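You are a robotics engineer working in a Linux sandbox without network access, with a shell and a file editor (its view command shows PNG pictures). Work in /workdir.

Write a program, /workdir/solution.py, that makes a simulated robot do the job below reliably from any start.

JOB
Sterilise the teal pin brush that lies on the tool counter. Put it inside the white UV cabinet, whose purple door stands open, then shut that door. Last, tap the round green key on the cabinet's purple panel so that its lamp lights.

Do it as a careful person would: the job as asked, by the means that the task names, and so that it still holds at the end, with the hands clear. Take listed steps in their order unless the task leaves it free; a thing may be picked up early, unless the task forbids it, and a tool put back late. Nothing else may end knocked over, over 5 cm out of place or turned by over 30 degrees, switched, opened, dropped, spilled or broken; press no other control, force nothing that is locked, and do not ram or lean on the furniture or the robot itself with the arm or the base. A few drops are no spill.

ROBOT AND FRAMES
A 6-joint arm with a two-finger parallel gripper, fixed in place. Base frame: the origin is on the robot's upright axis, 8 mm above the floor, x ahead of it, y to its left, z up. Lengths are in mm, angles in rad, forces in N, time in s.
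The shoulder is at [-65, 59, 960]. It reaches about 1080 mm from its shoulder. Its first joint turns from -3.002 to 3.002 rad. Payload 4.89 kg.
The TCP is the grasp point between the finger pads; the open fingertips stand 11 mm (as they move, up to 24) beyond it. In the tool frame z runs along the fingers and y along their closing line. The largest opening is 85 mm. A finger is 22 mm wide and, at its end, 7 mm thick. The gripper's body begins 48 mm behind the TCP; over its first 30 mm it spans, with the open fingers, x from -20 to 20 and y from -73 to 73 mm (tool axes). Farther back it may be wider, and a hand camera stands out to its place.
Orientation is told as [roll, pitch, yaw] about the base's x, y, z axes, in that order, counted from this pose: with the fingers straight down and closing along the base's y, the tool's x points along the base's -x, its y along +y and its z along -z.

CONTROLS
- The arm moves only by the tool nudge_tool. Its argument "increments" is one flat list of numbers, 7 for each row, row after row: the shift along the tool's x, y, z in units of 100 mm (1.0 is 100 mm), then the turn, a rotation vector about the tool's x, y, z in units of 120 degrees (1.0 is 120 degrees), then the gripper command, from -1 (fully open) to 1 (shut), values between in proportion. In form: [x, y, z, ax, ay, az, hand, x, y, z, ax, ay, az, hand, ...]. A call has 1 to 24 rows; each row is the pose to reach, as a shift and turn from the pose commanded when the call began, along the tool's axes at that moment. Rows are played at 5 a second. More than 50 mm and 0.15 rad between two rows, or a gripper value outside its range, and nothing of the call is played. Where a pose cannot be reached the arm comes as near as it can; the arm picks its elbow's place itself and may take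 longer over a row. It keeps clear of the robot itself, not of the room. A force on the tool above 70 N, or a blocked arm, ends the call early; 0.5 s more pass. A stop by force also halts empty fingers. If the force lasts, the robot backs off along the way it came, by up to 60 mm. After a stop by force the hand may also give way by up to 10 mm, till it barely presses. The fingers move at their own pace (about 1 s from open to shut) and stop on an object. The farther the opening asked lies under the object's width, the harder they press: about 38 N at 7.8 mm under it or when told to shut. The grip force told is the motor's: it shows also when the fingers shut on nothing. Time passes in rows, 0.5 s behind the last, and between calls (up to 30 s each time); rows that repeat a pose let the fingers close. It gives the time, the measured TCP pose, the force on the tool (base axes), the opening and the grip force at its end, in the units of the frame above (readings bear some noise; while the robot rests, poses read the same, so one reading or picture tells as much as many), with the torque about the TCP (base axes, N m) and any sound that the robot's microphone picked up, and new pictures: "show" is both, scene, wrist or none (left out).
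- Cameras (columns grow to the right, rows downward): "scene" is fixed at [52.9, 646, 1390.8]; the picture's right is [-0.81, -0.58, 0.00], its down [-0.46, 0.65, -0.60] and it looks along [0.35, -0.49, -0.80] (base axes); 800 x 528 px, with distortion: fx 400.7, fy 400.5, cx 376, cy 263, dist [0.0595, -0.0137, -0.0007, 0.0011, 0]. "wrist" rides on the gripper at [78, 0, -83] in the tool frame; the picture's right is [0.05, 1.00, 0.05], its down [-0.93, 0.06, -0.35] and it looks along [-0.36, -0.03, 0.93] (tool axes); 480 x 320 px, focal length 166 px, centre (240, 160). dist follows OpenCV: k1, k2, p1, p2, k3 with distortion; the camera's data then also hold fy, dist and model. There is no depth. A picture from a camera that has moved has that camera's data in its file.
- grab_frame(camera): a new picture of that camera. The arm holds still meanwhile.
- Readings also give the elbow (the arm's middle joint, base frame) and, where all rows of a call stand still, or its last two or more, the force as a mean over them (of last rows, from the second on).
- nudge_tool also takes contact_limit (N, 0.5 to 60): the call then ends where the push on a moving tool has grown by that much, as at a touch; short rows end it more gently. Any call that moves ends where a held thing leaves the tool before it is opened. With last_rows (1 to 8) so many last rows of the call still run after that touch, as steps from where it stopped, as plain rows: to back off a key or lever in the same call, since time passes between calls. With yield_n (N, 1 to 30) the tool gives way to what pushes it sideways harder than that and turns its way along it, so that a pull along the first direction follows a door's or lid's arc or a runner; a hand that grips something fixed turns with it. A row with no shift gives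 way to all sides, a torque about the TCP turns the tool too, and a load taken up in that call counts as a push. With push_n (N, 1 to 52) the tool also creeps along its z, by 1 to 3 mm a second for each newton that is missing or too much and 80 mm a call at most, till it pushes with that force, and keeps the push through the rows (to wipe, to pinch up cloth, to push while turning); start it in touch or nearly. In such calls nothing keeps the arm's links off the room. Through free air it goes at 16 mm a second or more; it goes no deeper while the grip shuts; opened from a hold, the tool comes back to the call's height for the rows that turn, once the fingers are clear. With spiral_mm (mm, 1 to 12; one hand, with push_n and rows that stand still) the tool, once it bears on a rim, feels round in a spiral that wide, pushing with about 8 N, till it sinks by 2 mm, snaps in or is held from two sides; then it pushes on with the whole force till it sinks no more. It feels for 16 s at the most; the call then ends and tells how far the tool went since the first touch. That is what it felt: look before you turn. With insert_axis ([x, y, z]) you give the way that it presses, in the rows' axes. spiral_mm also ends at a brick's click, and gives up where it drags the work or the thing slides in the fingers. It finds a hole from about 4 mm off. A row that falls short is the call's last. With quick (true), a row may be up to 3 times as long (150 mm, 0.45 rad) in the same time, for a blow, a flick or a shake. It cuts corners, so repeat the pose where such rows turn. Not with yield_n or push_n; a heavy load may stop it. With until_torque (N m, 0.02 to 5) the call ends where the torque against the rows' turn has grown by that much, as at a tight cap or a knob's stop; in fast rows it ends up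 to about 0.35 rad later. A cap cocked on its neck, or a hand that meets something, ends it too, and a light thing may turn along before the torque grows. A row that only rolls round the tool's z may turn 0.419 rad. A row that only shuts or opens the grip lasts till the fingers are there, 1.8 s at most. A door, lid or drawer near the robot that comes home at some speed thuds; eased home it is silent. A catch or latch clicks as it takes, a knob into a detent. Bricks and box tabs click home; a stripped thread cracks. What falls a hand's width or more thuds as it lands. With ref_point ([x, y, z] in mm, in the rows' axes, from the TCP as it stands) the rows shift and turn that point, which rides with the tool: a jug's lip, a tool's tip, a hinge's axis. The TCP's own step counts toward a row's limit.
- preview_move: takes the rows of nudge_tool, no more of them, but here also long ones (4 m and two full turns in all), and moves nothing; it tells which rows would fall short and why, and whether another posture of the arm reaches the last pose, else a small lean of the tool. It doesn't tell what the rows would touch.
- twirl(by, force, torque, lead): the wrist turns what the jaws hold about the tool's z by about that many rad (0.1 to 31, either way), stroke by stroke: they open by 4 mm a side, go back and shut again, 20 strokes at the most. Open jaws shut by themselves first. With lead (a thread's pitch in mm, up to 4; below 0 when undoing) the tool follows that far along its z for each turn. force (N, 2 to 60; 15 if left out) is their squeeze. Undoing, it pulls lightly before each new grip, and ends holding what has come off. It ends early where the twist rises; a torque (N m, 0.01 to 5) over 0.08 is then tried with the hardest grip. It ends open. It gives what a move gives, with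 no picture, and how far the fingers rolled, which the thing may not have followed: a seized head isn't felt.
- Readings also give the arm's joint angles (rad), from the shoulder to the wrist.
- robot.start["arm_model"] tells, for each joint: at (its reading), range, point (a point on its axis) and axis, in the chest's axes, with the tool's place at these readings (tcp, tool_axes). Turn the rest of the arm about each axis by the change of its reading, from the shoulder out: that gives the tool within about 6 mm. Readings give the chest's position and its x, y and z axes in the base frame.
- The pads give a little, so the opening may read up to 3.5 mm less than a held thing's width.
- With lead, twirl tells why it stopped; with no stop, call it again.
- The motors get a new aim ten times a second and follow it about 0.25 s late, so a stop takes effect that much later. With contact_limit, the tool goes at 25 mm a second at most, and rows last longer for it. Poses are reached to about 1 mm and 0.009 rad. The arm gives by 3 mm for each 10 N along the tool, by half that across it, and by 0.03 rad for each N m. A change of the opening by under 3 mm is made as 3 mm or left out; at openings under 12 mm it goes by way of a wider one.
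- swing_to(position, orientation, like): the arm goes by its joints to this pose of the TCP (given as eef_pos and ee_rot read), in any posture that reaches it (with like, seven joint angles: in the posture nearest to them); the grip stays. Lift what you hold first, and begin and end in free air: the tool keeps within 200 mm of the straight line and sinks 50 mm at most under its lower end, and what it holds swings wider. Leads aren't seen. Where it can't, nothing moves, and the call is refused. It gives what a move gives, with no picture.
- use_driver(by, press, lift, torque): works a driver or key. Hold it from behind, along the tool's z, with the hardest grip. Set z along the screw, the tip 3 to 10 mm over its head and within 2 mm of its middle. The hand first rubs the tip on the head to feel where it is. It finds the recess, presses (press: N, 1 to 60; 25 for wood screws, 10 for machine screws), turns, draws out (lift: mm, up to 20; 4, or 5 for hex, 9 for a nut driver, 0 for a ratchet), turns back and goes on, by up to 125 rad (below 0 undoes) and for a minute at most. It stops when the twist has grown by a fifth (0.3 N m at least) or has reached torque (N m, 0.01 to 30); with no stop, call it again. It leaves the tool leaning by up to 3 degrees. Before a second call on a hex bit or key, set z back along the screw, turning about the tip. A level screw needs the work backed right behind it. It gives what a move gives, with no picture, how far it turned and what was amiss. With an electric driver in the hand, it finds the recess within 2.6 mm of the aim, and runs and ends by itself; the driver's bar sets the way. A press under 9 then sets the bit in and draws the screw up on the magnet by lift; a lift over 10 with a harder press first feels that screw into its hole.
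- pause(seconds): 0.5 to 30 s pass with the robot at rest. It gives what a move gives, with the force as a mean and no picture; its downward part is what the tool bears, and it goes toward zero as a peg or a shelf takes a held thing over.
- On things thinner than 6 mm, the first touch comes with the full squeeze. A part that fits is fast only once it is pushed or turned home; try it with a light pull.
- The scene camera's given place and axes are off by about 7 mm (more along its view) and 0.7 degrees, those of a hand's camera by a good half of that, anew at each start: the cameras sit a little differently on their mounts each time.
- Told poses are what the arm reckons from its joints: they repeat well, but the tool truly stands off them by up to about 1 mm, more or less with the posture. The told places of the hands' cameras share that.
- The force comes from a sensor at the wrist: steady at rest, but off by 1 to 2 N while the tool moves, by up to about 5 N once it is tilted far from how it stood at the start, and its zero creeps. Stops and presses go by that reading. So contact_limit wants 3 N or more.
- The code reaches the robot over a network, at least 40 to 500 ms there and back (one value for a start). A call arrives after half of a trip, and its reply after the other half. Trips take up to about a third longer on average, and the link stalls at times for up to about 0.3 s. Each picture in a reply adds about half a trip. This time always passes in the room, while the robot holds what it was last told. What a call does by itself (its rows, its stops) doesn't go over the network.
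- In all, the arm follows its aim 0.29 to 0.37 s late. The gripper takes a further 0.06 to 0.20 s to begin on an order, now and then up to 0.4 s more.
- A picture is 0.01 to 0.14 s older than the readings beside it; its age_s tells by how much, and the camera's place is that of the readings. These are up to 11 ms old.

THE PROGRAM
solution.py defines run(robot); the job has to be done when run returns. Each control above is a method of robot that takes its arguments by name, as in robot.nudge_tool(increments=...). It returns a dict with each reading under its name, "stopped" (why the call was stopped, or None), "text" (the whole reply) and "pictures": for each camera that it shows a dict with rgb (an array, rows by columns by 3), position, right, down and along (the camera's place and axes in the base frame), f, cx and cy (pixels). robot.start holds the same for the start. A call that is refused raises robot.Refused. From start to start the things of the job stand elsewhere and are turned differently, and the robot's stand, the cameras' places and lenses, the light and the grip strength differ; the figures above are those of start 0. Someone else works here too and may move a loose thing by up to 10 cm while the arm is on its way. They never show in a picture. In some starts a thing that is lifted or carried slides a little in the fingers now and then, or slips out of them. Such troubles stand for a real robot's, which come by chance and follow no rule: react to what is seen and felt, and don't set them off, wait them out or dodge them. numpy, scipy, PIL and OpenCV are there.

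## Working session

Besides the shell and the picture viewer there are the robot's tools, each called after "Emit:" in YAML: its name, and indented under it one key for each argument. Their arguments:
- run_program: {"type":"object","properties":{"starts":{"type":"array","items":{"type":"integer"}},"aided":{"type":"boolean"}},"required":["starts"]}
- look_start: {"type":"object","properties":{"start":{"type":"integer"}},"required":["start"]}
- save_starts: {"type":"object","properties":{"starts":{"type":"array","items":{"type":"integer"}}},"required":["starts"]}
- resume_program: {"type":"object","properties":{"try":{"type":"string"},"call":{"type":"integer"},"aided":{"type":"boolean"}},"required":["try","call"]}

Start 0 reads:
clock: 0.0
eef_pos: [112.7, 428.1, 1054.1]
ee_rot: [0.0, -0.001, 0.0]
wrist_force: [0.0, 0.0, 0.0]
ft_torque: [0.0, 0.0, 0.0]
width: 85.2
finger_force: 0.1
joint angles: [1.133, -0.175, 0.0, 1.957, 1.784, 1.573, 1.133]
elbow: [21.9, -63.7, 1379.0]
chest position: [0.2, 0.0, 960.2]
chest axes: [[1.0, 0.0, 0.0], [0.0, 1.0, 0.0], [0.0, 0.0, 1.0]]
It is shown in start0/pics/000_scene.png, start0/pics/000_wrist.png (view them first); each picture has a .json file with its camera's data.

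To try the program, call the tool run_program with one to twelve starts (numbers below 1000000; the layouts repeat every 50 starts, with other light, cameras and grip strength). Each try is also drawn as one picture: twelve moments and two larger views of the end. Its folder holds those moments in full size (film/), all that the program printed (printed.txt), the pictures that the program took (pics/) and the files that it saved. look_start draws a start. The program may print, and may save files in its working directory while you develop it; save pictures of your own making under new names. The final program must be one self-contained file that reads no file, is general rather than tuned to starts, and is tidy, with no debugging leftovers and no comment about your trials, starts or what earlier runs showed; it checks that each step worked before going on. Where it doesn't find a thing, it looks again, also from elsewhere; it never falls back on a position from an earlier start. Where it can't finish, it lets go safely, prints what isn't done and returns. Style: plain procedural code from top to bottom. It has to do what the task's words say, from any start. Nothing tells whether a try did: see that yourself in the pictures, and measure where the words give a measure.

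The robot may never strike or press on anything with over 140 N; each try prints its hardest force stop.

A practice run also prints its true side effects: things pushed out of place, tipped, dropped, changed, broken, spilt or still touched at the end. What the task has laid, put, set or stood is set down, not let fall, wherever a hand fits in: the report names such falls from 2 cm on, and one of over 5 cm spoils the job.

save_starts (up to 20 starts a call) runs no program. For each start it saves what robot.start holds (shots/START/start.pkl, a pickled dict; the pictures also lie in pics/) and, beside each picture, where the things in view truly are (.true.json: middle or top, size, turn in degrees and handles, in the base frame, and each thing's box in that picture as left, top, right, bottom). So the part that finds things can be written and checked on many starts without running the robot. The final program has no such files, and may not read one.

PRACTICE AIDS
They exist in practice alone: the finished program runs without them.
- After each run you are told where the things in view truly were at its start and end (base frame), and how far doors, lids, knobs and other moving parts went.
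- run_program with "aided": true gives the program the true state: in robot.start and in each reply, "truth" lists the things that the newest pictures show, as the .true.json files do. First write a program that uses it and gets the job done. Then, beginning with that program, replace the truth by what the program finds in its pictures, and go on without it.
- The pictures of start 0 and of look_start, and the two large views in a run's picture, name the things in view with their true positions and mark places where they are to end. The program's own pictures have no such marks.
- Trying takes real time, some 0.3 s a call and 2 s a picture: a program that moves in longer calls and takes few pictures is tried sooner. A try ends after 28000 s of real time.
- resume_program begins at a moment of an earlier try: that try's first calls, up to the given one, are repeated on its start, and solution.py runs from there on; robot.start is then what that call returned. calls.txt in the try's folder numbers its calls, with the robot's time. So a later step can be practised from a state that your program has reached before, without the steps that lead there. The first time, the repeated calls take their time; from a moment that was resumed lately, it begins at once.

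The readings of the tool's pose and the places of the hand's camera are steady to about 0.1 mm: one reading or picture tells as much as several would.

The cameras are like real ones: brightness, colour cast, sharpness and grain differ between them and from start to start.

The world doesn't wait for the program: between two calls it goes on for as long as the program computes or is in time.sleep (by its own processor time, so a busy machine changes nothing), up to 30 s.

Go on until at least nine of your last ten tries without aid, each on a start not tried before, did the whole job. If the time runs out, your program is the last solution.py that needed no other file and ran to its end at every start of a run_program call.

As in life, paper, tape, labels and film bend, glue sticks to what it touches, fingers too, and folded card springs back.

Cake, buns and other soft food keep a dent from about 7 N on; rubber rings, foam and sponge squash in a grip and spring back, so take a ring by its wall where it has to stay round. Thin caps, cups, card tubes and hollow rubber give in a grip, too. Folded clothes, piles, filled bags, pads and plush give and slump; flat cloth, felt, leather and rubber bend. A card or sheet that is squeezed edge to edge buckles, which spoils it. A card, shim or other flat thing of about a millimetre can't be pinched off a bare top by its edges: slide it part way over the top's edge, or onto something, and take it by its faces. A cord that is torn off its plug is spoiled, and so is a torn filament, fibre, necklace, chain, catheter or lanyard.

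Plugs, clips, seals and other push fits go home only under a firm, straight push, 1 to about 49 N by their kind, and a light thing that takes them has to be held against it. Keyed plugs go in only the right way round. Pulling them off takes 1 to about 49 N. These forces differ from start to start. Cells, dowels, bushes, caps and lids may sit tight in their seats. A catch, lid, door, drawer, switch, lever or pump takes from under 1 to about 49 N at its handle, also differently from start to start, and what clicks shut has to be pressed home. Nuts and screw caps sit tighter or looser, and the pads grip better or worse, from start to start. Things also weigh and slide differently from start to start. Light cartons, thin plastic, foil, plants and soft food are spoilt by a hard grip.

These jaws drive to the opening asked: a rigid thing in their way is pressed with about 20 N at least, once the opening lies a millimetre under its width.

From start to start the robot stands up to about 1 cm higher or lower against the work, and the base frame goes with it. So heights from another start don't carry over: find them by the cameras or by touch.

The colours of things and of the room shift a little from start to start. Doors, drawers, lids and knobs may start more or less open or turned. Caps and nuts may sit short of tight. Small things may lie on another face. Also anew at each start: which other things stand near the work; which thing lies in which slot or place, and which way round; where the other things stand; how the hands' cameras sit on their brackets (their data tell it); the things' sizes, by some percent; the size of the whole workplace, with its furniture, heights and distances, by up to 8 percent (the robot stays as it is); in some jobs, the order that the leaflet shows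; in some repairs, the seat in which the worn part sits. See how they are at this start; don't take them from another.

```bash
cd /workdir; ls -laR . | head -50; cat start0/pics/*.json
```

```text
.:
total 16
drwxr-xr-x  4 agent agent 4096 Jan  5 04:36 .
drwxr-xr-x 22 root  root  4096 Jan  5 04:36 ..
drwxr-xr-x  2 agent agent 4096 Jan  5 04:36 pics
drwxr-xr-x  3 agent agent 4096 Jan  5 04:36 start0

./pics:
total 8
drwxr-xr-x 2 agent agent 4096 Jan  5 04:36 .
drwxr-xr-x 4 agent agent 4096 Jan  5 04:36 ..

./start0:
total 12
drwxr-xr-x 3 agent agent 4096 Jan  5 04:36 .
drwxr-xr-x 4 agent agent 4096 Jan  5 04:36 ..
drwxr-xr-x 2 agent agent 4096 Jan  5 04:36 pics

./start0/pics:
total 860
drwxr-xr-x 2 agent agent   4096 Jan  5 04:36 .
drwxr-xr-x 3 agent agent   4096 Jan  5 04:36 ..
-rw-r--r-- 1 agent agent    274 Jan  1  1970 000_scene.json
-rw-r--r-- 1 agent agent 670704 Jan  1  1970 000_scene.png
-rw-r--r-- 1 agent agent    196 Jan  1  1970 000_wrist.json
-rw-r--r-- 1 agent agent 190702 Jan  1  1970 000_wrist.png
{"position": [52.9, 646.0, 1390.8], "right": [-0.8138, -0.5812, 0.0], "down": [-0.4628, 0.648, -0.6049], "along": [0.3515, -0.4922, -0.7963], "f": 400.7, "cx": 376.0, "cy": 263.0, "fy": 400.5, "dist": [0.0595, -0.0137, -0.0007, 0.0011, 0], "model": "radial", "age_s": 0.047}{"position": [34.8, 426.2, 1136.3], "right": [-0.0471, 0.9977, -0.0481], "down": [0.9323, 0.0612, 0.3564], "along": [0.3585, -0.028, -0.9331], "f": 165.6, "cx": 240.0, "cy": 160.0, "age_s": 0.023}
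```

View /workdir/start0/pics/000_scene.png

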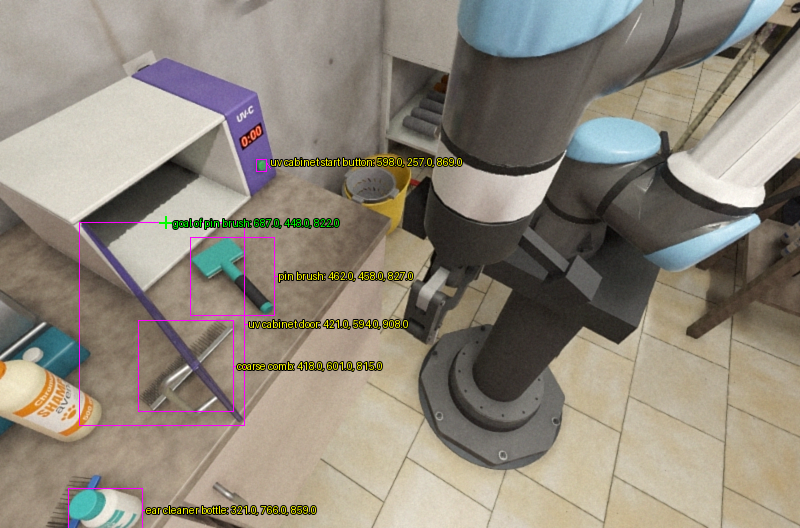

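View /workdir/start0/pics/000_wrist.png

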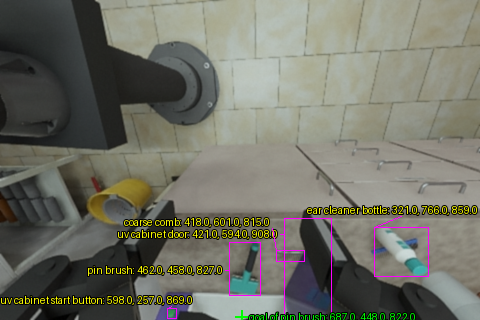

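Emit:
save_starts:
  starts: [0,1,2,3,4,5,6,7,8,9,10,11,12,13,14,15,16,17,18,19]

```text
shots/0: start.pkl, pics/000_scene.true.json, pics/000_wrist.true.json
shots/1: start.pkl, pics/000_scene.true.json, pics/000_wrist.true.json
shots/2: start.pkl, pics/000_scene.true.json, pics/000_wrist.true.json
shots/3: start.pkl, pics/000_scene.true.json, pics/000_wrist.true.json
shots/4: start.pkl, pics/000_scene.true.json, pics/000_wrist.true.json
shots/5: start.pkl, pics/000_scene.true.json, pics/000_wrist.true.json
shots/6: start.pkl, pics/000_scene.true.json, pics/000_wrist.true.json
shots/7: start.pkl, pics/000_scene.true.json, pics/000_wrist.true.json
shots/8: start.pkl, pics/000_scene.true.json, pics/000_wrist.true.json
shots/9: start.pkl, pics/000_scene.true.json, pics/000_wrist.true.json
shots/10: start.pkl, pics/000_scene.true.json, pics/000_wrist.true.json
shots/11: start.pkl, pics/000_scene.true.json, pics/000_wrist.true.json
shots/12: start.pkl, pics/000_scene.true.json, pics/000_wrist.true.json
shots/13: start.pkl, pics/000_scene.true.json, pics/000_wrist.true.json
shots/14: start.pkl, pics/000_scene.true.json, pics/000_wrist.true.json
shots/15: start.pkl, pics/000_scene.true.json, pics/000_wrist.true.json
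shots/16: start.pkl, pics/000_scene.true.json, pics/000_wrist.true.json
shots/17: start.pkl, pics/000_scene.true.json, pics/000_wrist.true.json
shots/18: start.pkl, pics/000_scene.true.json, pics/000_wrist.true.json
shots/19: start.pkl, pics/000_scene.true.json, pics/000_wrist.true.json
```

```bash
cd /workdir; ls shots/0/pics; cat shots/0/pics/000_scene.true.json; echo; cat shots/0/pics/000_wrist.true.json; echo; python3 -c "
import pickle
s=pickle.load(open('shots/0/start.pkl','rb'))
for k,v in s.items():
    if k!='pictures': print(k,':',v)
for k,v in s['pictures'].items():
    print(k,{a:(b if a!='rgb' else b.shape) for a,b in v.items()})
"; nproc; free -g; python3 -c "import cv2,scipy,numpy,sys;print(cv2.__version__,scipy.__version__,numpy.__version__,sys.version)"; pip list 2>/dev/null
```

```text
000_scene.json
000_scene.png
000_scene.true.json
000_wrist.json
000_wrist.png
000_wrist.true.json
{"time_s": 0.0, "things": [{"name": "pin brush", "centre": [462.0, 458.0, 827.0], "size": [169.0, 75.0, 31.0], "yaw": -9.0, "tilt": 1, "foot_top_z": [811.0, 843.0], "box": [190, 237, 274, 315]}, {"name": "uv cabinet", "top": [687.0, 448.0, 822.0], "size": [233.0, 168.0], "yaw": -85.0}, {"name": "uv cabinet door", "centre": [421.0, 594.0, 908.0], "handles": [[326.0, 647.0, 908.0]], "moves": "turns", "axis": [-0.01, 0.0, -1.0], "pivot": [560.0, 575.0, 817.0], "now": 105.0, "shut_open": [0.0, 105.0], "box": [79, 222, 244, 425]}, {"name": "uv cabinet start button", "centre": [598.0, 257.0, 869.0], "handles": [[594.0, 257.0, 869.0]], "moves": "slides", "axis": [1.0, 0.09, -0.01], "now": -0.0, "shut_open": [0.0, 4.0], "box": [256, 159, 266, 171]}, {"name": "coarse comb", "centre": [418.0, 601.0, 815.0], "size": [149.0, 35.0, 6.0], "yaw": 93.0, "tilt": 0, "foot_top_z": [812.0, 818.0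], "box": [138, 320, 233, 411]}, {"name": "ear cleaner bottle", "centre": [321.0, 766.0, 859.0], "size": [36.0, 36.0, 95.0], "yaw": -146.0, "tilt": 0, "foot_top_z": [812.0, 907.0], "box": [68, 488, 142, 533]}]}
{"time_s": 0.0, "things": [{"name": "pin brush", "centre": [462.0, 458.0, 827.0], "size": [169.0, 75.0, 31.0], "yaw": -9.0, "tilt": 1, "foot_top_z": [811.0, 843.0], "box": [229, 242, 260, 295]}, {"name": "uv cabinet", "top": [687.0, 448.0, 822.0], "size": [233.0, 168.0], "yaw": -85.0}, {"name": "uv cabinet door", "centre": [421.0, 594.0, 908.0], "handles": [[326.0, 647.0, 908.0]], "moves": "turns", "axis": [-0.01, 0.0, -1.0], "pivot": [560.0, 575.0, 817.0], "now": 105.0, "shut_open": [0.0, 105.0], "box": [284, 218, 331, 320]}, {"name": "uv cabinet start button", "centre": [598.0, 257.0, 869.0], "handles": [[594.0, 257.0, 869.0]], "moves": "slides", "axis": [1.0, 0.09, -0.01], "now": -0.0, "shut_open": [0.0, 4.0], "box": [167, 308, 176, 318]}, {"name": "coarse comb", "centre": [418.0, 601.0, 815.0], "size": [149.0, 35.0, 6.0], "yaw": 93.0, "tilt": 0, "foot_top_z": [812.0, 818.0], "box": [276, 250, 304, 261]}, {"name": "ear cleaner bottle", "centre": [321.0, 766.0, 859.0], "size": [36.0, 36.0, 95.0], "yaw": -146.0, "tilt": 0, "foot_top_z": [812.0, 907.0], "box": [374, 227, 428, 276]}]}
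stopped : None
text : clock: 0.0
eef_pos: [112.7, 428.1, 1054.1]
ee_rot: [0.0, -0.001, 0.0]
wrist_force: [0.0, 0.0, 0.0]
ft_torque: [0.0, 0.0, 0.0]
width: 85.2
finger_force: 0.1
joint angles: [1.133, -0.175, 0.0, 1.957, 1.784, 1.573, 1.133]
elbow: [21.9, -63.7, 1379.0]
chest position: [0.2, 0.0, 960.2]
chest axes: [[1.0, 0.0, 0.0], [0.0, 1.0, 0.0], [0.0, 0.0, 1.0]]
clock : 0.0
eef_pos : [112.7, 428.1, 1054.1]
ee_rot : [0.0, -0.001, 0.0]
wrist_force : [0.0, 0.0, 0.0]
ft_torque : [0.0, 0.0, 0.0]
width : 85.2
finger_force : 0.1
joint angles : [1.133, -0.175, 0.0, 1.957, 1.784, 1.573, 1.133]
elbow : [21.9, -63.7, 1379.0]
chest position : [0.2, 0.0, 960.2]
chest axes : [[1.0, 0.0, 0.0], [0.0, 1.0, 0.0], [0.0, 0.0, 1.0]]
arm_model : {'at': [1.13272, -0.17383, 0.0, 1.95634, 1.7832, 1.57184, 1.13185], 'range': [[-2.96706, 2.96706], [-1.65806, 1.95477], [0.0, 0.0], [0.03491, 2.86234], [-1.15192, 4.76475], [-2.96706, 2.96706], [-3.05433, 3.05433]], 'point': [[60.0, 0.0, 0.0], [-65.0, 58.5, 0.0], [-65.0, 58.5, 0.0], [22.5, -63.6, 418.6], [185.1, 283.5, 336.3], [70.1, 337.3, 336.3], [112.6, 427.9, 236.3]], 'axis': [[0.0, 0.0, 1.0], [-0.9056, 0.4242, 0.0], [0.0, 0.0, 0.0], [-0.9056, 0.4242, 0.0], [0.9056, -0.4242, 0.0], [-0.4242, -0.9056, -0.0009], [0.0014, 0.0003, -1.0]], 'slides': [False, False, False, False, False, False, False], 'tcp': [112.8, 428.0, 94.3], 'tool_axes': [[-1.0, -0.0008, -0.0014], [-0.0008, 1.0, 0.0003], [0.0014, 0.0003, -1.0]]}
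scene {'position': array([  52.9,  646. , 1390.8]), 'right': array([-0.8138, -0.5812,  0.    ]), 'down': array([-0.4628,  0.648 , -0.6049]), 'along': array([ 0.3515, -0.4922, -0.7963]), 'f': 400.7, 'cx': 376.0, 'cy': 263.0, 'fy': 400.5, 'dist': array([ 0.0595, -0.0137, -0.0007,  0.0011,  0.    ]), 'model': 'radial', 'age_s': 0.047, 'rgb': (528, 800, 3)}
wrist {'position': array([  34.8,  426.2, 1136.3]), 'right': array([-0.0471,  0.9977, -0.0481]), 'down': array([0.9323, 0.0612, 0.3564]), 'along': array([ 0.3585, -0.028 , -0.9331]), 'f': 165.6, 'cx': 240.0, 'cy': 160.0, 'age_s': 0.023, 'rgb': (320, 480, 3)}
2
               total        used        free      shared  buff/cache   available
Mem:               3           0           3           0           0           3
Swap:              0           0           0
4.12.0 1.16.1 2.3.5 3.13.15 (main, Aug  5 2026, 12:25:43) [GCC 15.3.0]
```

```bash
cd /workdir; mkdir -p dev; cat > dev/mont.py <<'E'
import sys,cv2,numpy as np
def mont(ims,cols,out,scale=1.0):
    ims=[cv2.resize(i,None,fx=scale,fy=scale,interpolation=cv2.INTER_AREA if scale<1 else cv2.INTER_CUBIC) for i in ims]
    h=max(i.shape[0] for i in ims);w=max(i.shape[1] for i in ims)
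    rows=(len(ims)+cols-1)//cols
    M=np.zeros((rows*h,cols*w,3),np.uint8)
    for k,i in enumerate(ims):
        M[k//cols*h:k//cols*h+i.shape[0],k%cols*w:k%cols*w+i.shape[1]]=i
    cv2.imwrite(out,M)
if __name__=='__main__':
    out=sys.argv[1];cols=int(sys.argv[2]);sc=float(sys.argv[3])
    ims=[]
    for f in sys.argv[4:]:
        i=cv2.imread(f); cv2.putText(i,f[-34:],(5,15),0,0.5,(0,255,255),1); ims.append(i)
    mont(ims,cols,out,sc)
E
python3 dev/mont.py dev/m1.png 2 1 shots/{1,2,3,4,5,6}/pics/000_scene.png
python3 dev/mont.py dev/m2.png 3 0.75 shots/{7,8,9,10,11,12,13,14,15,16,17,18}/pics/000_scene.png
```

```text
(no output)
```

View /workdir/dev/m1.png

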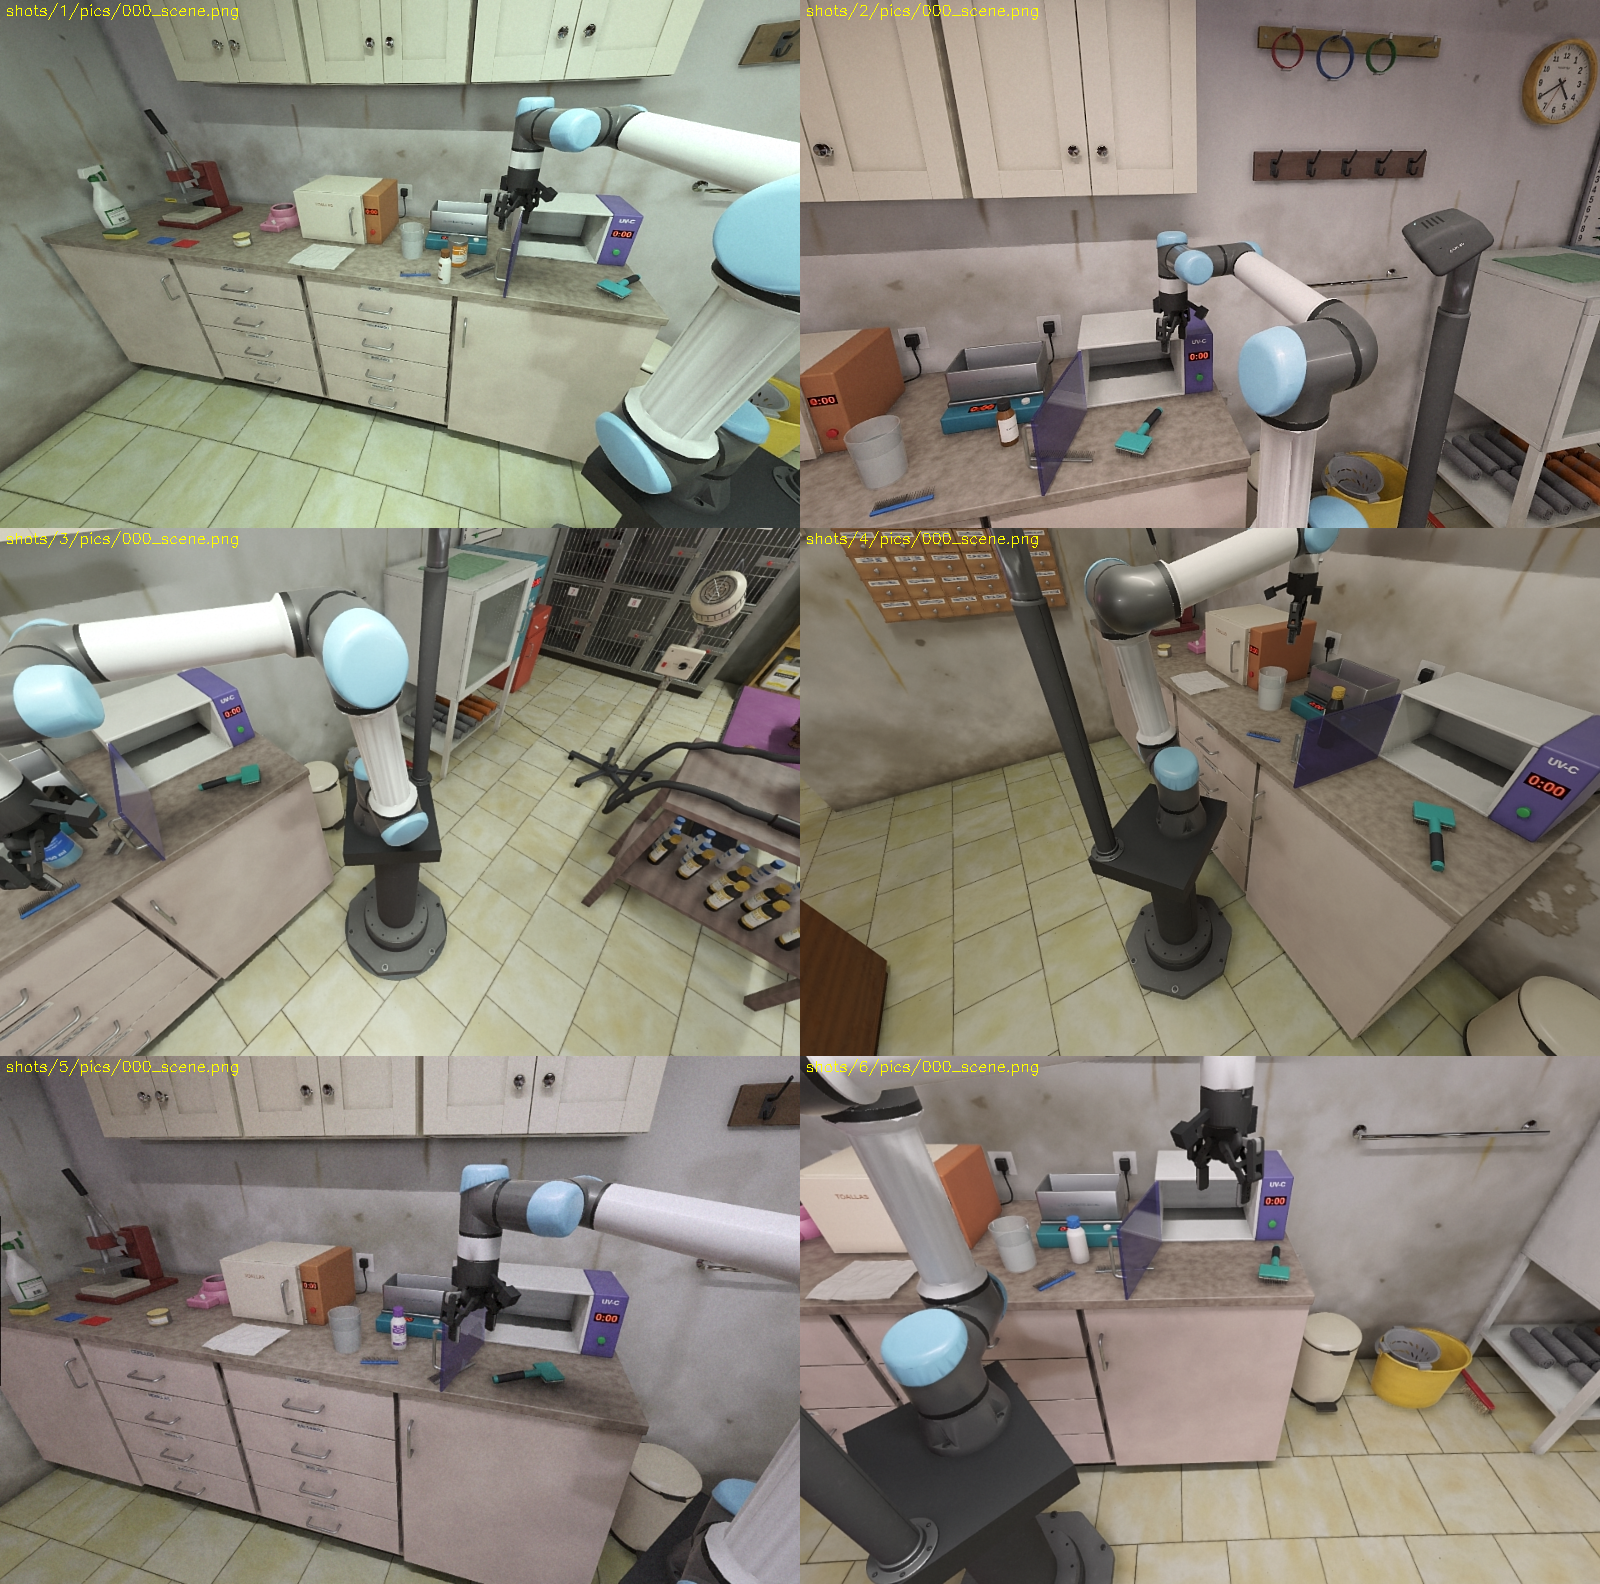

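View /workdir/dev/m2.png

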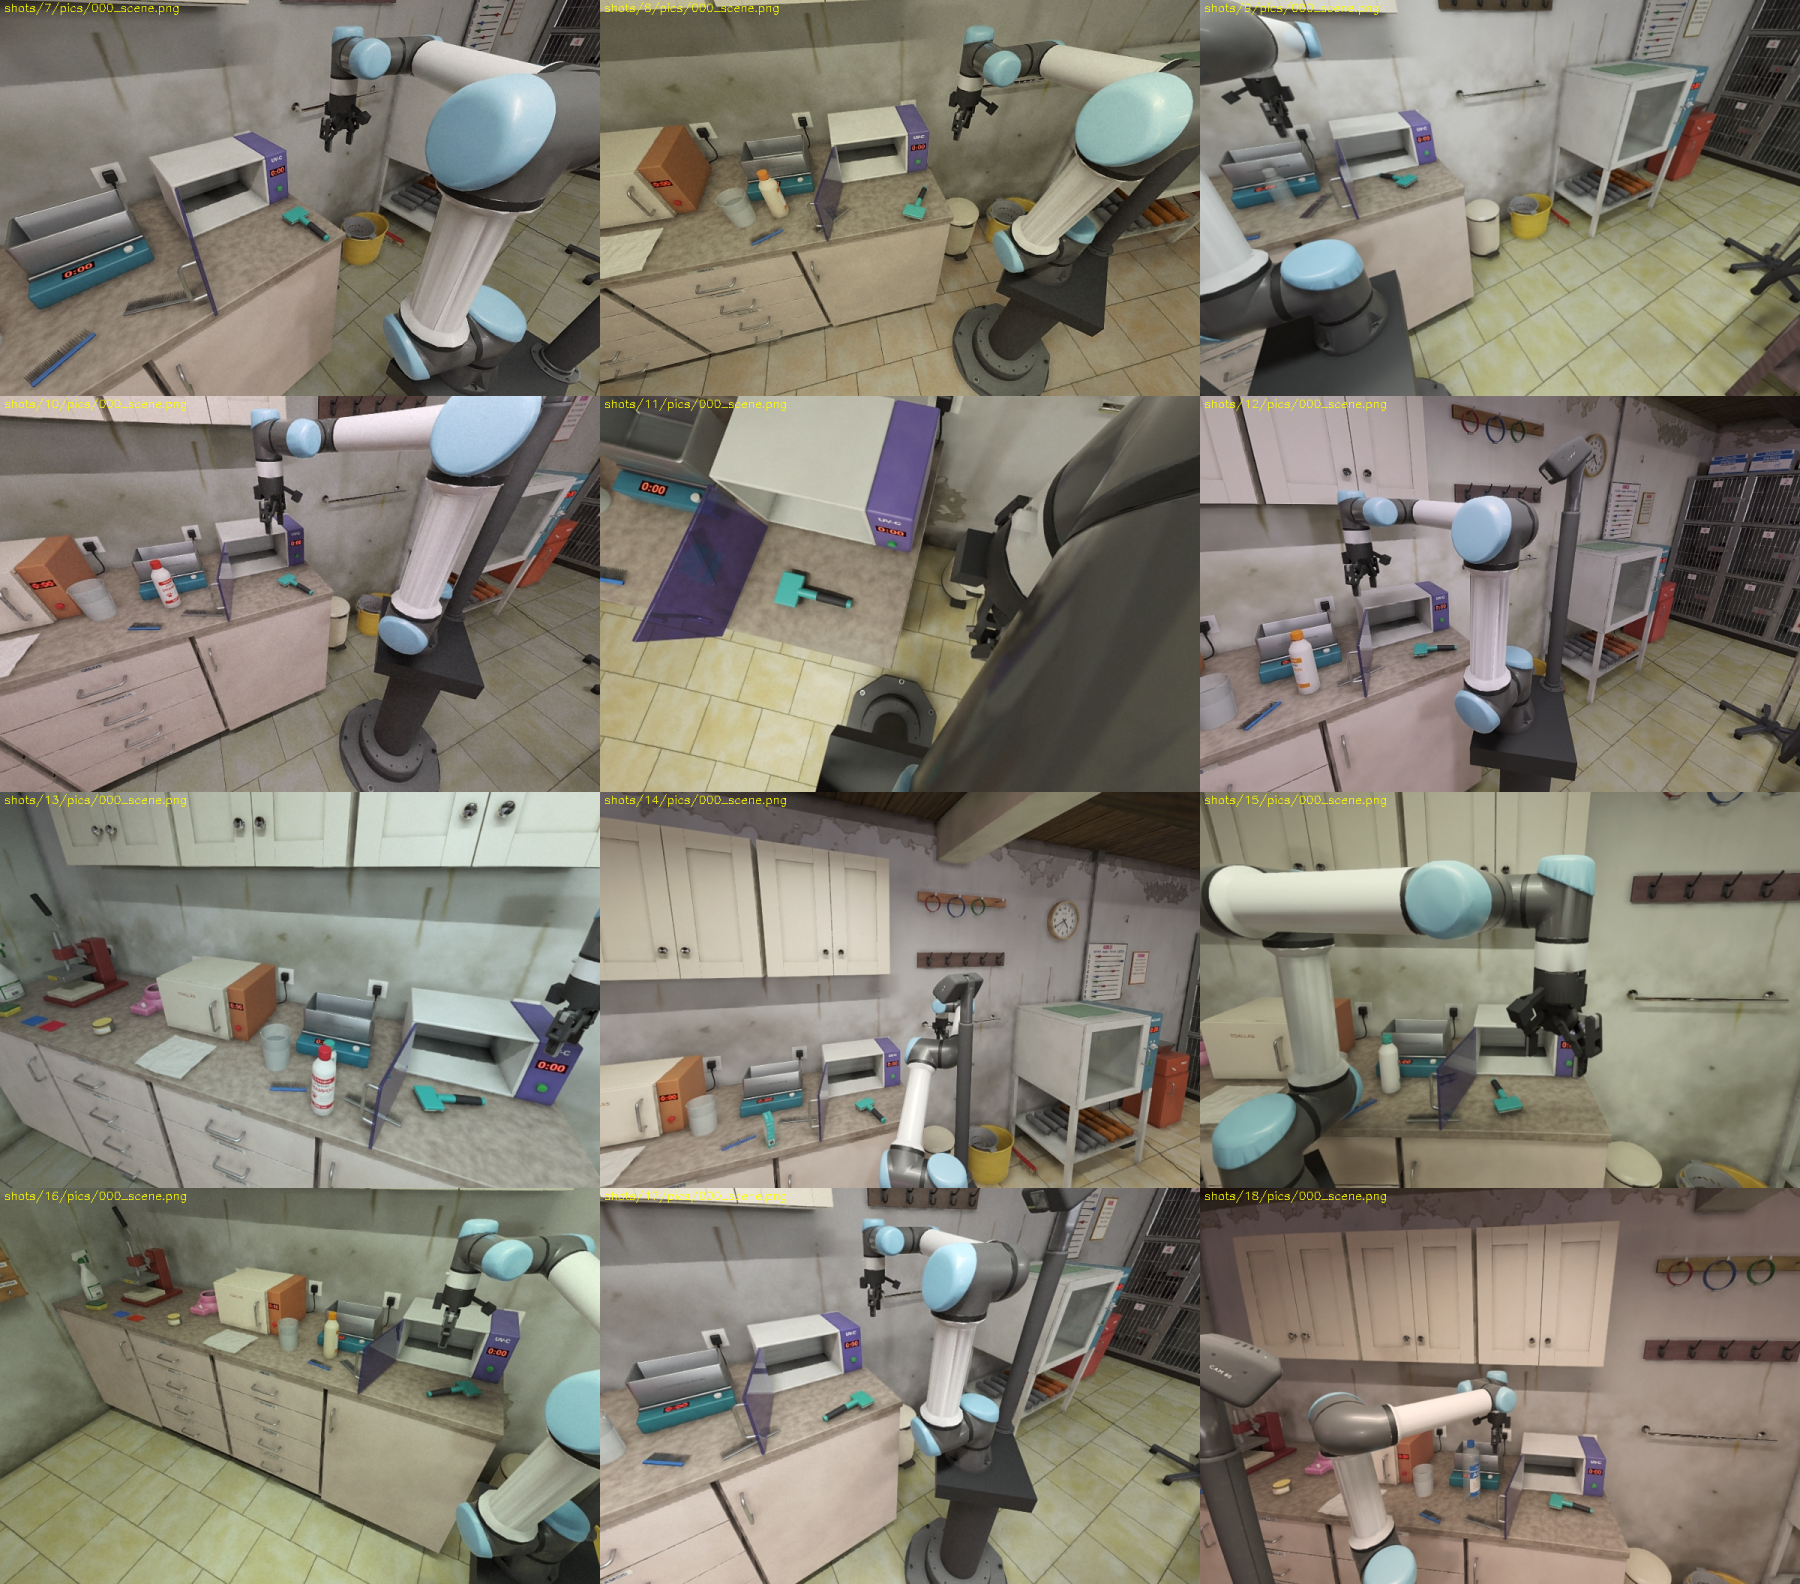

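Emit:
save_starts:
  starts: [20,21,22,23,24,25,26,27,28,29,30,31,32,33,34,35]

```text
shots/20: start.pkl, pics/000_scene.true.json, pics/000_wrist.true.json
shots/21: start.pkl, pics/000_scene.true.json, pics/000_wrist.true.json
shots/22: start.pkl, pics/000_scene.true.json, pics/000_wrist.true.json
shots/23: start.pkl, pics/000_scene.true.json, pics/000_wrist.true.json
shots/24: start.pkl, pics/000_scene.true.json, pics/000_wrist.true.json
shots/25: start.pkl, pics/000_scene.true.json, pics/000_wrist.true.json
shots/26: start.pkl, pics/000_scene.true.json, pics/000_wrist.true.json
shots/27: start.pkl, pics/000_scene.true.json, pics/000_wrist.true.json
shots/28: start.pkl, pics/000_scene.true.json, pics/000_wrist.true.json
shots/29: start.pkl, pics/000_scene.true.json, pics/000_wrist.true.json
shots/30: start.pkl, pics/000_scene.true.json, pics/000_wrist.true.json
shots/31: start.pkl, pics/000_scene.true.json, pics/000_wrist.true.json
shots/32: start.pkl, pics/000_scene.true.json, pics/000_wrist.true.json
shots/33: start.pkl, pics/000_scene.true.json, pics/000_wrist.true.json
shots/34: start.pkl, pics/000_scene.true.json, pics/000_wrist.true.json
shots/35: start.pkl, pics/000_scene.true.json, pics/000_wrist.true.json
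```

```bash
cd /workdir; cat > dev/tab.py <<'E'
import pickle,json,numpy as np,glob
np.set_printoptions(precision=0,suppress=True,linewidth=250)
def load(i):
    s=pickle.load(open(f'shots/{i}/start.pkl','rb'))
    T={}
    for c in('wrist','scene'):
        for t in json.load(open(f'shots/{i}/pics/000_{c}.true.json'))['things']: T[t['name']]=t
    return s,T
if __name__=='__main__':
  for i in range(36):
    s,T=load(i)
    try:
        c=T['uv cabinet'];d=T['uv cabinet door'];b=T['pin brush'];k=T['uv cabinet start button']
    except KeyError as e: print(i,'missing',e,list(T));continue
    a=np.radians(c['yaw']+90)
    ax=np.array(k['axis']);a=np.arctan2(ax[1],ax[0])
    R=np.array([[np.cos(a),np.sin(a),0],[-np.sin(a),np.cos(a),0],[0,0,1]]);o=np.array(d['pivot'])
    L=lambda p:R@(np.array(p)-o)
    print(i,'piv',o,'yaw %.0f'%np.degrees(a),'top',L(c['top']),c['size'],'key',L(k['handles'][0]),'door',d['now'],L(d['centre']),L(d['handles'][0]),'br',L(b['centre']),b['size'],round((b['yaw']-np.degrees(a)+180)%360-180),b['foot_top_z'][0]-o[2],'base',L([0,0,0])[:2])
E
python3 dev/tab.py
```

```text
0 piv [560. 575. 817.] yaw 5 top [ 115. -138.    5.] [233.0, 168.0] key [   5. -320.   52.] door 105.0 [-137.   31.   91.] [-227.   93.   91.] br [-108. -108.   10.] [169.0, 75.0, 31.0] -14 -6.0 base [-609. -522.]
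1 piv [ 732. -276.  923.] yaw -47 top [ 127. -153.    6.] [258.0, 186.0] key [   5. -354.   58.] door 99.3 [-156.   21.  100.] [-260.   79.  100.] br [-141. -346.   13.] [187.0, 83.0, 34.0] 137 -5.0 base [-701. -347.]Traceback (most recent call last):
  File "/workdir/dev/tab.py", line 19, in <module>
    print(i,'piv',o,'yaw %.0f'%np.degrees(a),'top',L(c['top']),c['size'],'key',L(k['handles'][0]),'door',d['now'],L(d['centre']),L(d['handles'][0]),'br',L(b['centre']),b['size'],round((b['yaw']-np.degrees(a)+180)%360-180),b['foot_top_z'][0]-o[2],'base',L([0,0,0])[:2])
                                                     ~^^^^^^^
KeyError: 'top'
```

```bash
cd /workdir; cat shots/2/pics/000_scene.true.json; echo; sed -i "s/L(c\['top'\])/L(c.get('top',c.get('centre')))/; s/a=np.radians(c\['yaw'\]+90)//" dev/tab.py; python3 dev/tab.py
```

```text
{"time_s": 0.0, "things": [{"name": "pin brush", "centre": [590.0, -141.0, 944.0], "size": [193.0, 85.0, 35.0], "yaw": 96.0, "tilt": 1, "foot_top_z": [926.0, 963.0], "box": [315, 407, 363, 458]}, {"name": "uv cabinet", "top": [769.0, -343.0, 938.0], "size": [266.0, 191.0], "yaw": -142.0}, {"name": "uv cabinet door", "centre": [744.0, 3.0, 1037.0], "handles": [[736.0, 126.0, 1037.0]], "moves": "turns", "axis": [0.0, 0.0, -1.0], "pivot": [812.0, -143.0, 933.0], "now": 105.0, "shut_open": [0.0, 105.0], "box": [221, 351, 287, 496]}, {"name": "uv cabinet start button", "centre": [531.0, -376.0, 992.0], "handles": [[528.0, -372.0, 992.0]], "moves": "slides", "axis": [0.62, -0.79, -0.01], "now": -0.0, "shut_open": [0.0, 4.0], "box": [396, 374, 403, 380]}, {"name": "uv cabinet", "centre": [739.0, -382.0, 1034.0], "size": [415.0, 255.0, 213.0], "yaw": -142.0, "tilt": 0, "foot_top_z": [927.0, 1141.0], "box": [277, 308, 413, 409]}, {"name": "coarse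 comb", "centre": [739.0, 25.0, 930.0], "size": [170.0, 40.0, 6.0], "yaw": 23.0, "tilt": 0, "foot_top_z": [927.0, 934.0], "box": [230, 449, 295, 463]}]}
0 piv [560. 575. 817.] yaw 5 top [ 115. -138.    5.] [233.0, 168.0] key [   5. -320.   52.] door 105.0 [-137.   31.   91.] [-227.   93.   91.] br [-108. -108.   10.] [169.0, 75.0, 31.0] -14 -6.0 base [-609. -522.]
1 piv [ 732. -276.  923.] yaw -47 top [ 127. -153.    6.] [258.0, 186.0] key [   5. -354.   58.] door 99.3 [-156.   21.  100.] [-260.   79.  100.] br [-141. -346.   13.] [187.0, 83.0, 34.0] 137 -5.0 base [-701. -347.]
2 piv [ 812. -143.  933.] yaw -52 top [ 143. -205.  101.] [415.0, 255.0, 213.0] key [   5. -365.   59.] door 105.0 [-157.   37.  104.] [-259.  106.  104.] br [-139. -173.   11.] [193.0, 85.0, 35.0] 148 -7.0 base [-614. -550.]
3 piv [754. -86. 851.] yaw -45 top [ 120. -143.    6.] [242.0, 174.0] key [   5. -332.   55.] door 105.0 [-143.   33.   94.] [-235.   96.   94.] br [-142. -189.   12.] [175.0, 77.0, 32.0] -118 -5.0 base [-597. -468.]
4 piv [567. 335. 938.] yaw 51 top [ 131. -157.    6.] [265.0, 191.0] key [   5. -363.   59.] door 93.5 [-161.    4.  102.] [-274.   51.  102.] br [-164. -289.   13.] [192.0, 85.0, 35.0] 37 -6.0 base [-617.  231.]
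5 piv [ 802. -116.  925.] yaw -49 top [ 131. -156.    6.] [264.0, 190.0] key [   6. -363.   58.] door 105.0 [-156.   36.  103.] [-256.  105.  103.] br [-178. -144.   11.] [191.0, 84.0, 35.0] -67 -7.0 base [-609. -534.]
6 piv [690. 212. 869.] yaw 50 top [ 119. -145.    5.] [244.0, 175.0] key [   3. -335.   53.] door 105.0 [-143.   33.   95.] [-236.   98.   95.] br [-134. -321.   10.] [176.0, 78.0, 32.0] 166 -7.0 base [-604.  395.]
7 piv [775. 363. 909.] yaw -2 top [ 137. -200.   99.] [403.0, 248.0, 207.0] key [   4. -354.   57.] door 99.4 [-156.   21.  100.] [-260.   79.  100.] br [-186. -336.   12.] [187.0, 83.0, 34.0] 4 -6.0 base [-764. -386.]
8 piv [849.  52. 841.] yaw -47 top [ 128. -184.   91.] [372.0, 229.0, 191.0] key [   4. -327.   53.] door 105.0 [-140.   34.   93.] [-231.   96.   94.] br [-175. -279.   10.] [173.0, 76.0, 31.0] 148 -6.0 base [-545. -653.]
9 piv [ 63. 652. 841.] yaw 96 top [ 116. -142.    6.] [238.0, 172.0] key [   2. -326.   54.] door 93.1 [-144.    4.   93.] [-246.   47.   93.] br [ -82. -159.   12.] [173.0, 76.0, 31.0] -146 -5.0 base [-641.  135.]
10 piv [ 820. -100.  817.] yaw -48 top [ 125. -181.   90.] [365.0, 225.0, 187.0] key [   4. -322.   53.] door 102.7 [-139.   26.   91.] [-231.   84.   91.] br [-172. -246.   12.] [170.0, 75.0, 31.0] 26 -5.0 base [-624. -541.]
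11 piv [ 444. -664.  845.] yaw -90 top [ 126. -185.   91.] [372.0, 229.0, 191.0] key [   2. -327.   53.] door 93.9 [-145.    6.   92.] [-246.   51.   92.] br [-142. -177.   11.] [173.0, 76.0, 31.0] 89 -5.0 base [-664. -444.]
12 piv [ 648. -196.  850.] yaw -47 top [ 127. -185.   92.] [374.0, 230.0, 192.0] key [   2. -329.   52.] door 105.0 [-141.   33.   93.] [-233.   96.   94.] br [-149. -225.   10.] [174.0, 77.0, 32.0] 68 -7.0 base [-585. -341.]
13 piv [821. -76. 851.] yaw -47 top [ 130. -188.   92.] [378.0, 233.0, 194.0] key [   5. -332.   54.] door 105.0 [-143.   33.   94.] [-235.   97.   95.] br [ -66. -121.   10.] [176.0, 78.0, 32.0] 109 -7.0 base [-615. -549.]
14 piv [ 393. -684.  910.] yaw -87 top [ 136. -199.   99.] [402.0, 247.0, 206.0] key [   2. -354.   58.] door 99.1 [-155.   20.  100.] [-260.   78.  100.] br [-194. -190.   13.] [187.0, 82.0, 34.0] 20 -5.0 base [-703. -358.]
15 piv [636. 109. 821.] yaw 47 top [ 115. -136.    6.] [232.0, 167.0] key [   5. -318.   52.] door 105.0 [-137.   32.   91.] [-226.   93.   92.] br [-115.  -92.   11.] [168.0, 74.0, 31.0] -161 -5.0 base [-513.  391.]
16 piv [ 562. -621.  941.] yaw -91 top [ 130. -157.    6.] [266.0, 191.0] key [   3. -365.   59.] door 102.7 [-159.   31.  103.] [-263.   97.  103.] br [-141. -253.   13.] [193.0, 85.0, 35.0] -53 -6.0 base [-610. -574.]
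17 piv [800. -78. 903.] yaw -49 top [ 136. -198.   98.] [400.0, 246.0, 205.0] key [   3. -352.   57.] door 105.0 [-151.   36.  100.] [-248.  104.  100.] br [-230. -212.   11.] [186.0, 82.0, 34.0] -82 -7.0 base [-587. -549.]
18 piv [359. 562. 858.] yaw 89 top [ 121. -144.    6.] [243.0, 175.0] key [   6. -334.   55.] door 98.5 [-146.   16.   95.] [-246.   69.   95.] br [ -83. -223.   12.] [176.0, 78.0, 32.0] 80 -5.0 base [-569.  348.]
19 piv [ 803. -121.  935.] yaw -45 top [ 131. -159.    6.] [267.0, 192.0] key [   4. -367.   59.] door 105.0 [-158.   36.  104.] [-260.  107.  105.] br [-192. -158.   12.] [193.0, 85.0, 35.0] -66 -7.0 base [-653. -482.]
20 piv [579. 507. 853.] yaw 1 top [ 129. -188.   93.] [379.0, 233.0, 195.0] key [   4. -334.   54.] door 105.0 [-143.   34.   95.] [-236.   98.   95.] br [-169. -170.   10.] [176.0, 78.0, 32.0] 71 -7.0 base [-584. -501.]
21 piv [ 566. -583.  937.] yaw -87 top [ 140. -202.  102.] [411.0, 253.0, 211.0] key [   5. -361.   59.] door 104.5 [-156.   35.  102.] [-258.  103.  102.] br [-158. -173.   13.] [191.0, 84.0, 35.0] -89 -6.0 base [-611. -536.]
22 piv [679. 341. 948.] yaw 5 top [ 131. -158.    7.] [267.0, 192.0] key [   3. -366.   60.] door 96.3 [-162.   13.  104.] [-273.   68.  104.] br [-166. -159.   14.] [194.0, 85.0, 35.0] -102 -5.0 base [-704. -286.]
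23 piv [ 555. -321.  816.] yaw 0 top [ 114. -138.    5.] [232.0, 167.0] key [   4. -319.   52.] door 105.0 [-137.   32.   90.] [-226.   93.   91.] br [-124. -262.   10.] [168.0, 74.0, 31.0] 160 -6.0 base [-555.  321.]
24 piv [ 824. -114.  836.] yaw -50 top [ 116. -138.    6.] [235.0, 169.0] key [   5. -321.   53.] door 105.0 [-140.   32.   91.] [-229.   93.   91.] br [-143. -177.   12.] [170.0, 75.0, 31.0] 65 -5.0 base [-614. -561.]
25 piv [ 780. -102.  866.] yaw -41 top [ 121. -144.    6.] [244.0, 176.0] key [   6. -335.   55.] door 100.1 [-146.   21.   95.] [-245.   77.   95.] br [-181.  -88.   12.] [177.0, 78.0, 32.0] -57 -5.0 base [-653. -439.]
26 piv [654. 376. 926.] yaw 3 top [ 130. -155.    6.] [261.0, 188.0] key [   7. -359.   59.] door 105.0 [-154.   35.  103.] [-254.  103.  103.] br [-111. -253.   12.] [189.0, 84.0, 34.0] 87 -6.0 base [-675. -336.]
27 piv [821. -36. 819.] yaw -39 top [ 114. -138.    6.] [233.0, 168.0] key [   4. -320.   52.] door 92.5 [-142.    1.   90.] [-242.   42.   90.] br [-152. -286.   11.] [169.0, 75.0, 31.0] -108 -5.0 base [-658. -492.]
28 piv [ 773. -180.  918.] yaw -45 top [ 138. -200.   99.] [402.0, 248.0, 206.0] key [   5. -354.   58.] door 105.0 [-152.   36.  101.] [-250.  103.  101.] br [-162. -209.   11.] [187.0, 83.0, 34.0] -132 -7.0 base [-677. -415.]
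29 piv [ 407. -507.  923.] yaw -46 top [ 138. -200.  100.] [404.0, 249.0, 207.0] key [   4. -356.   58.] door 98.6 [-156.   19.  100.] [-262.   75.  100.] br [-149. -102.   12.] [188.0, 83.0, 34.0] -45 -6.0 base [-647.   62.]
30 piv [800.   0. 906.] yaw -48 top [ 136. -199.   98.] [400.0, 246.0, 205.0] key [   3. -352.   57.] door 105.0 [-151.   36.  100.] [-249.  104.  100.] br [-184. -144.   11.] [186.0, 82.0, 34.0] -34 -7.0 base [-537. -593.]
31 piv [821.  11. 831.] yaw -40 top [ 116. -140.    6.] [237.0, 171.0] key [   3. -325.   54.] door 95.6 [-143.   10.   92.] [-243.   57.   92.] br [-129. -145.   12.] [172.0, 76.0, 31.0] 6 -5.0 base [-624. -533.]
32 piv [644. 486. 846.] yaw 3 top [ 119. -143.    5.] [241.0, 174.0] key [   3. -331.   54.] door 105.0 [-143.   33.   94.] [-234.   98.   95.] br [-136. -106.   11.] [175.0, 77.0, 32.0] 33 -6.0 base [-667. -453.]
33 piv [ 801. -110.  936.] yaw -45 top [ 141. -204.  101.] [412.0, 253.0, 211.0] key [   4. -363.   59.] door 105.0 [-156.   36.  103.] [-256.  106.  104.] br [-130. -321.   12.] [191.0, 84.0, 35.0] 107 -7.0 base [-644. -489.]
34 piv [ 844. -226.  865.] yaw -46 top [ 120. -144.    6.] [243.0, 175.0] key [   4. -333.   54.] door 105.0 [-144.   34.   95.] [-237.   98.   96.] br [-205. -202.   11.] [176.0, 78.0, 32.0] 94 -6.0 base [-747. -453.]
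35 piv [660. 490. 928.] yaw -1 top [ 129. -155.    5.] [262.0, 189.0] key [   5. -359.   58.] door 105.0 [-154.   36.  102.] [-255.  105.  102.] br [-214. -170.   11.] [190.0, 84.0, 34.0] 142 -7.0 base [-655. -497.]
```

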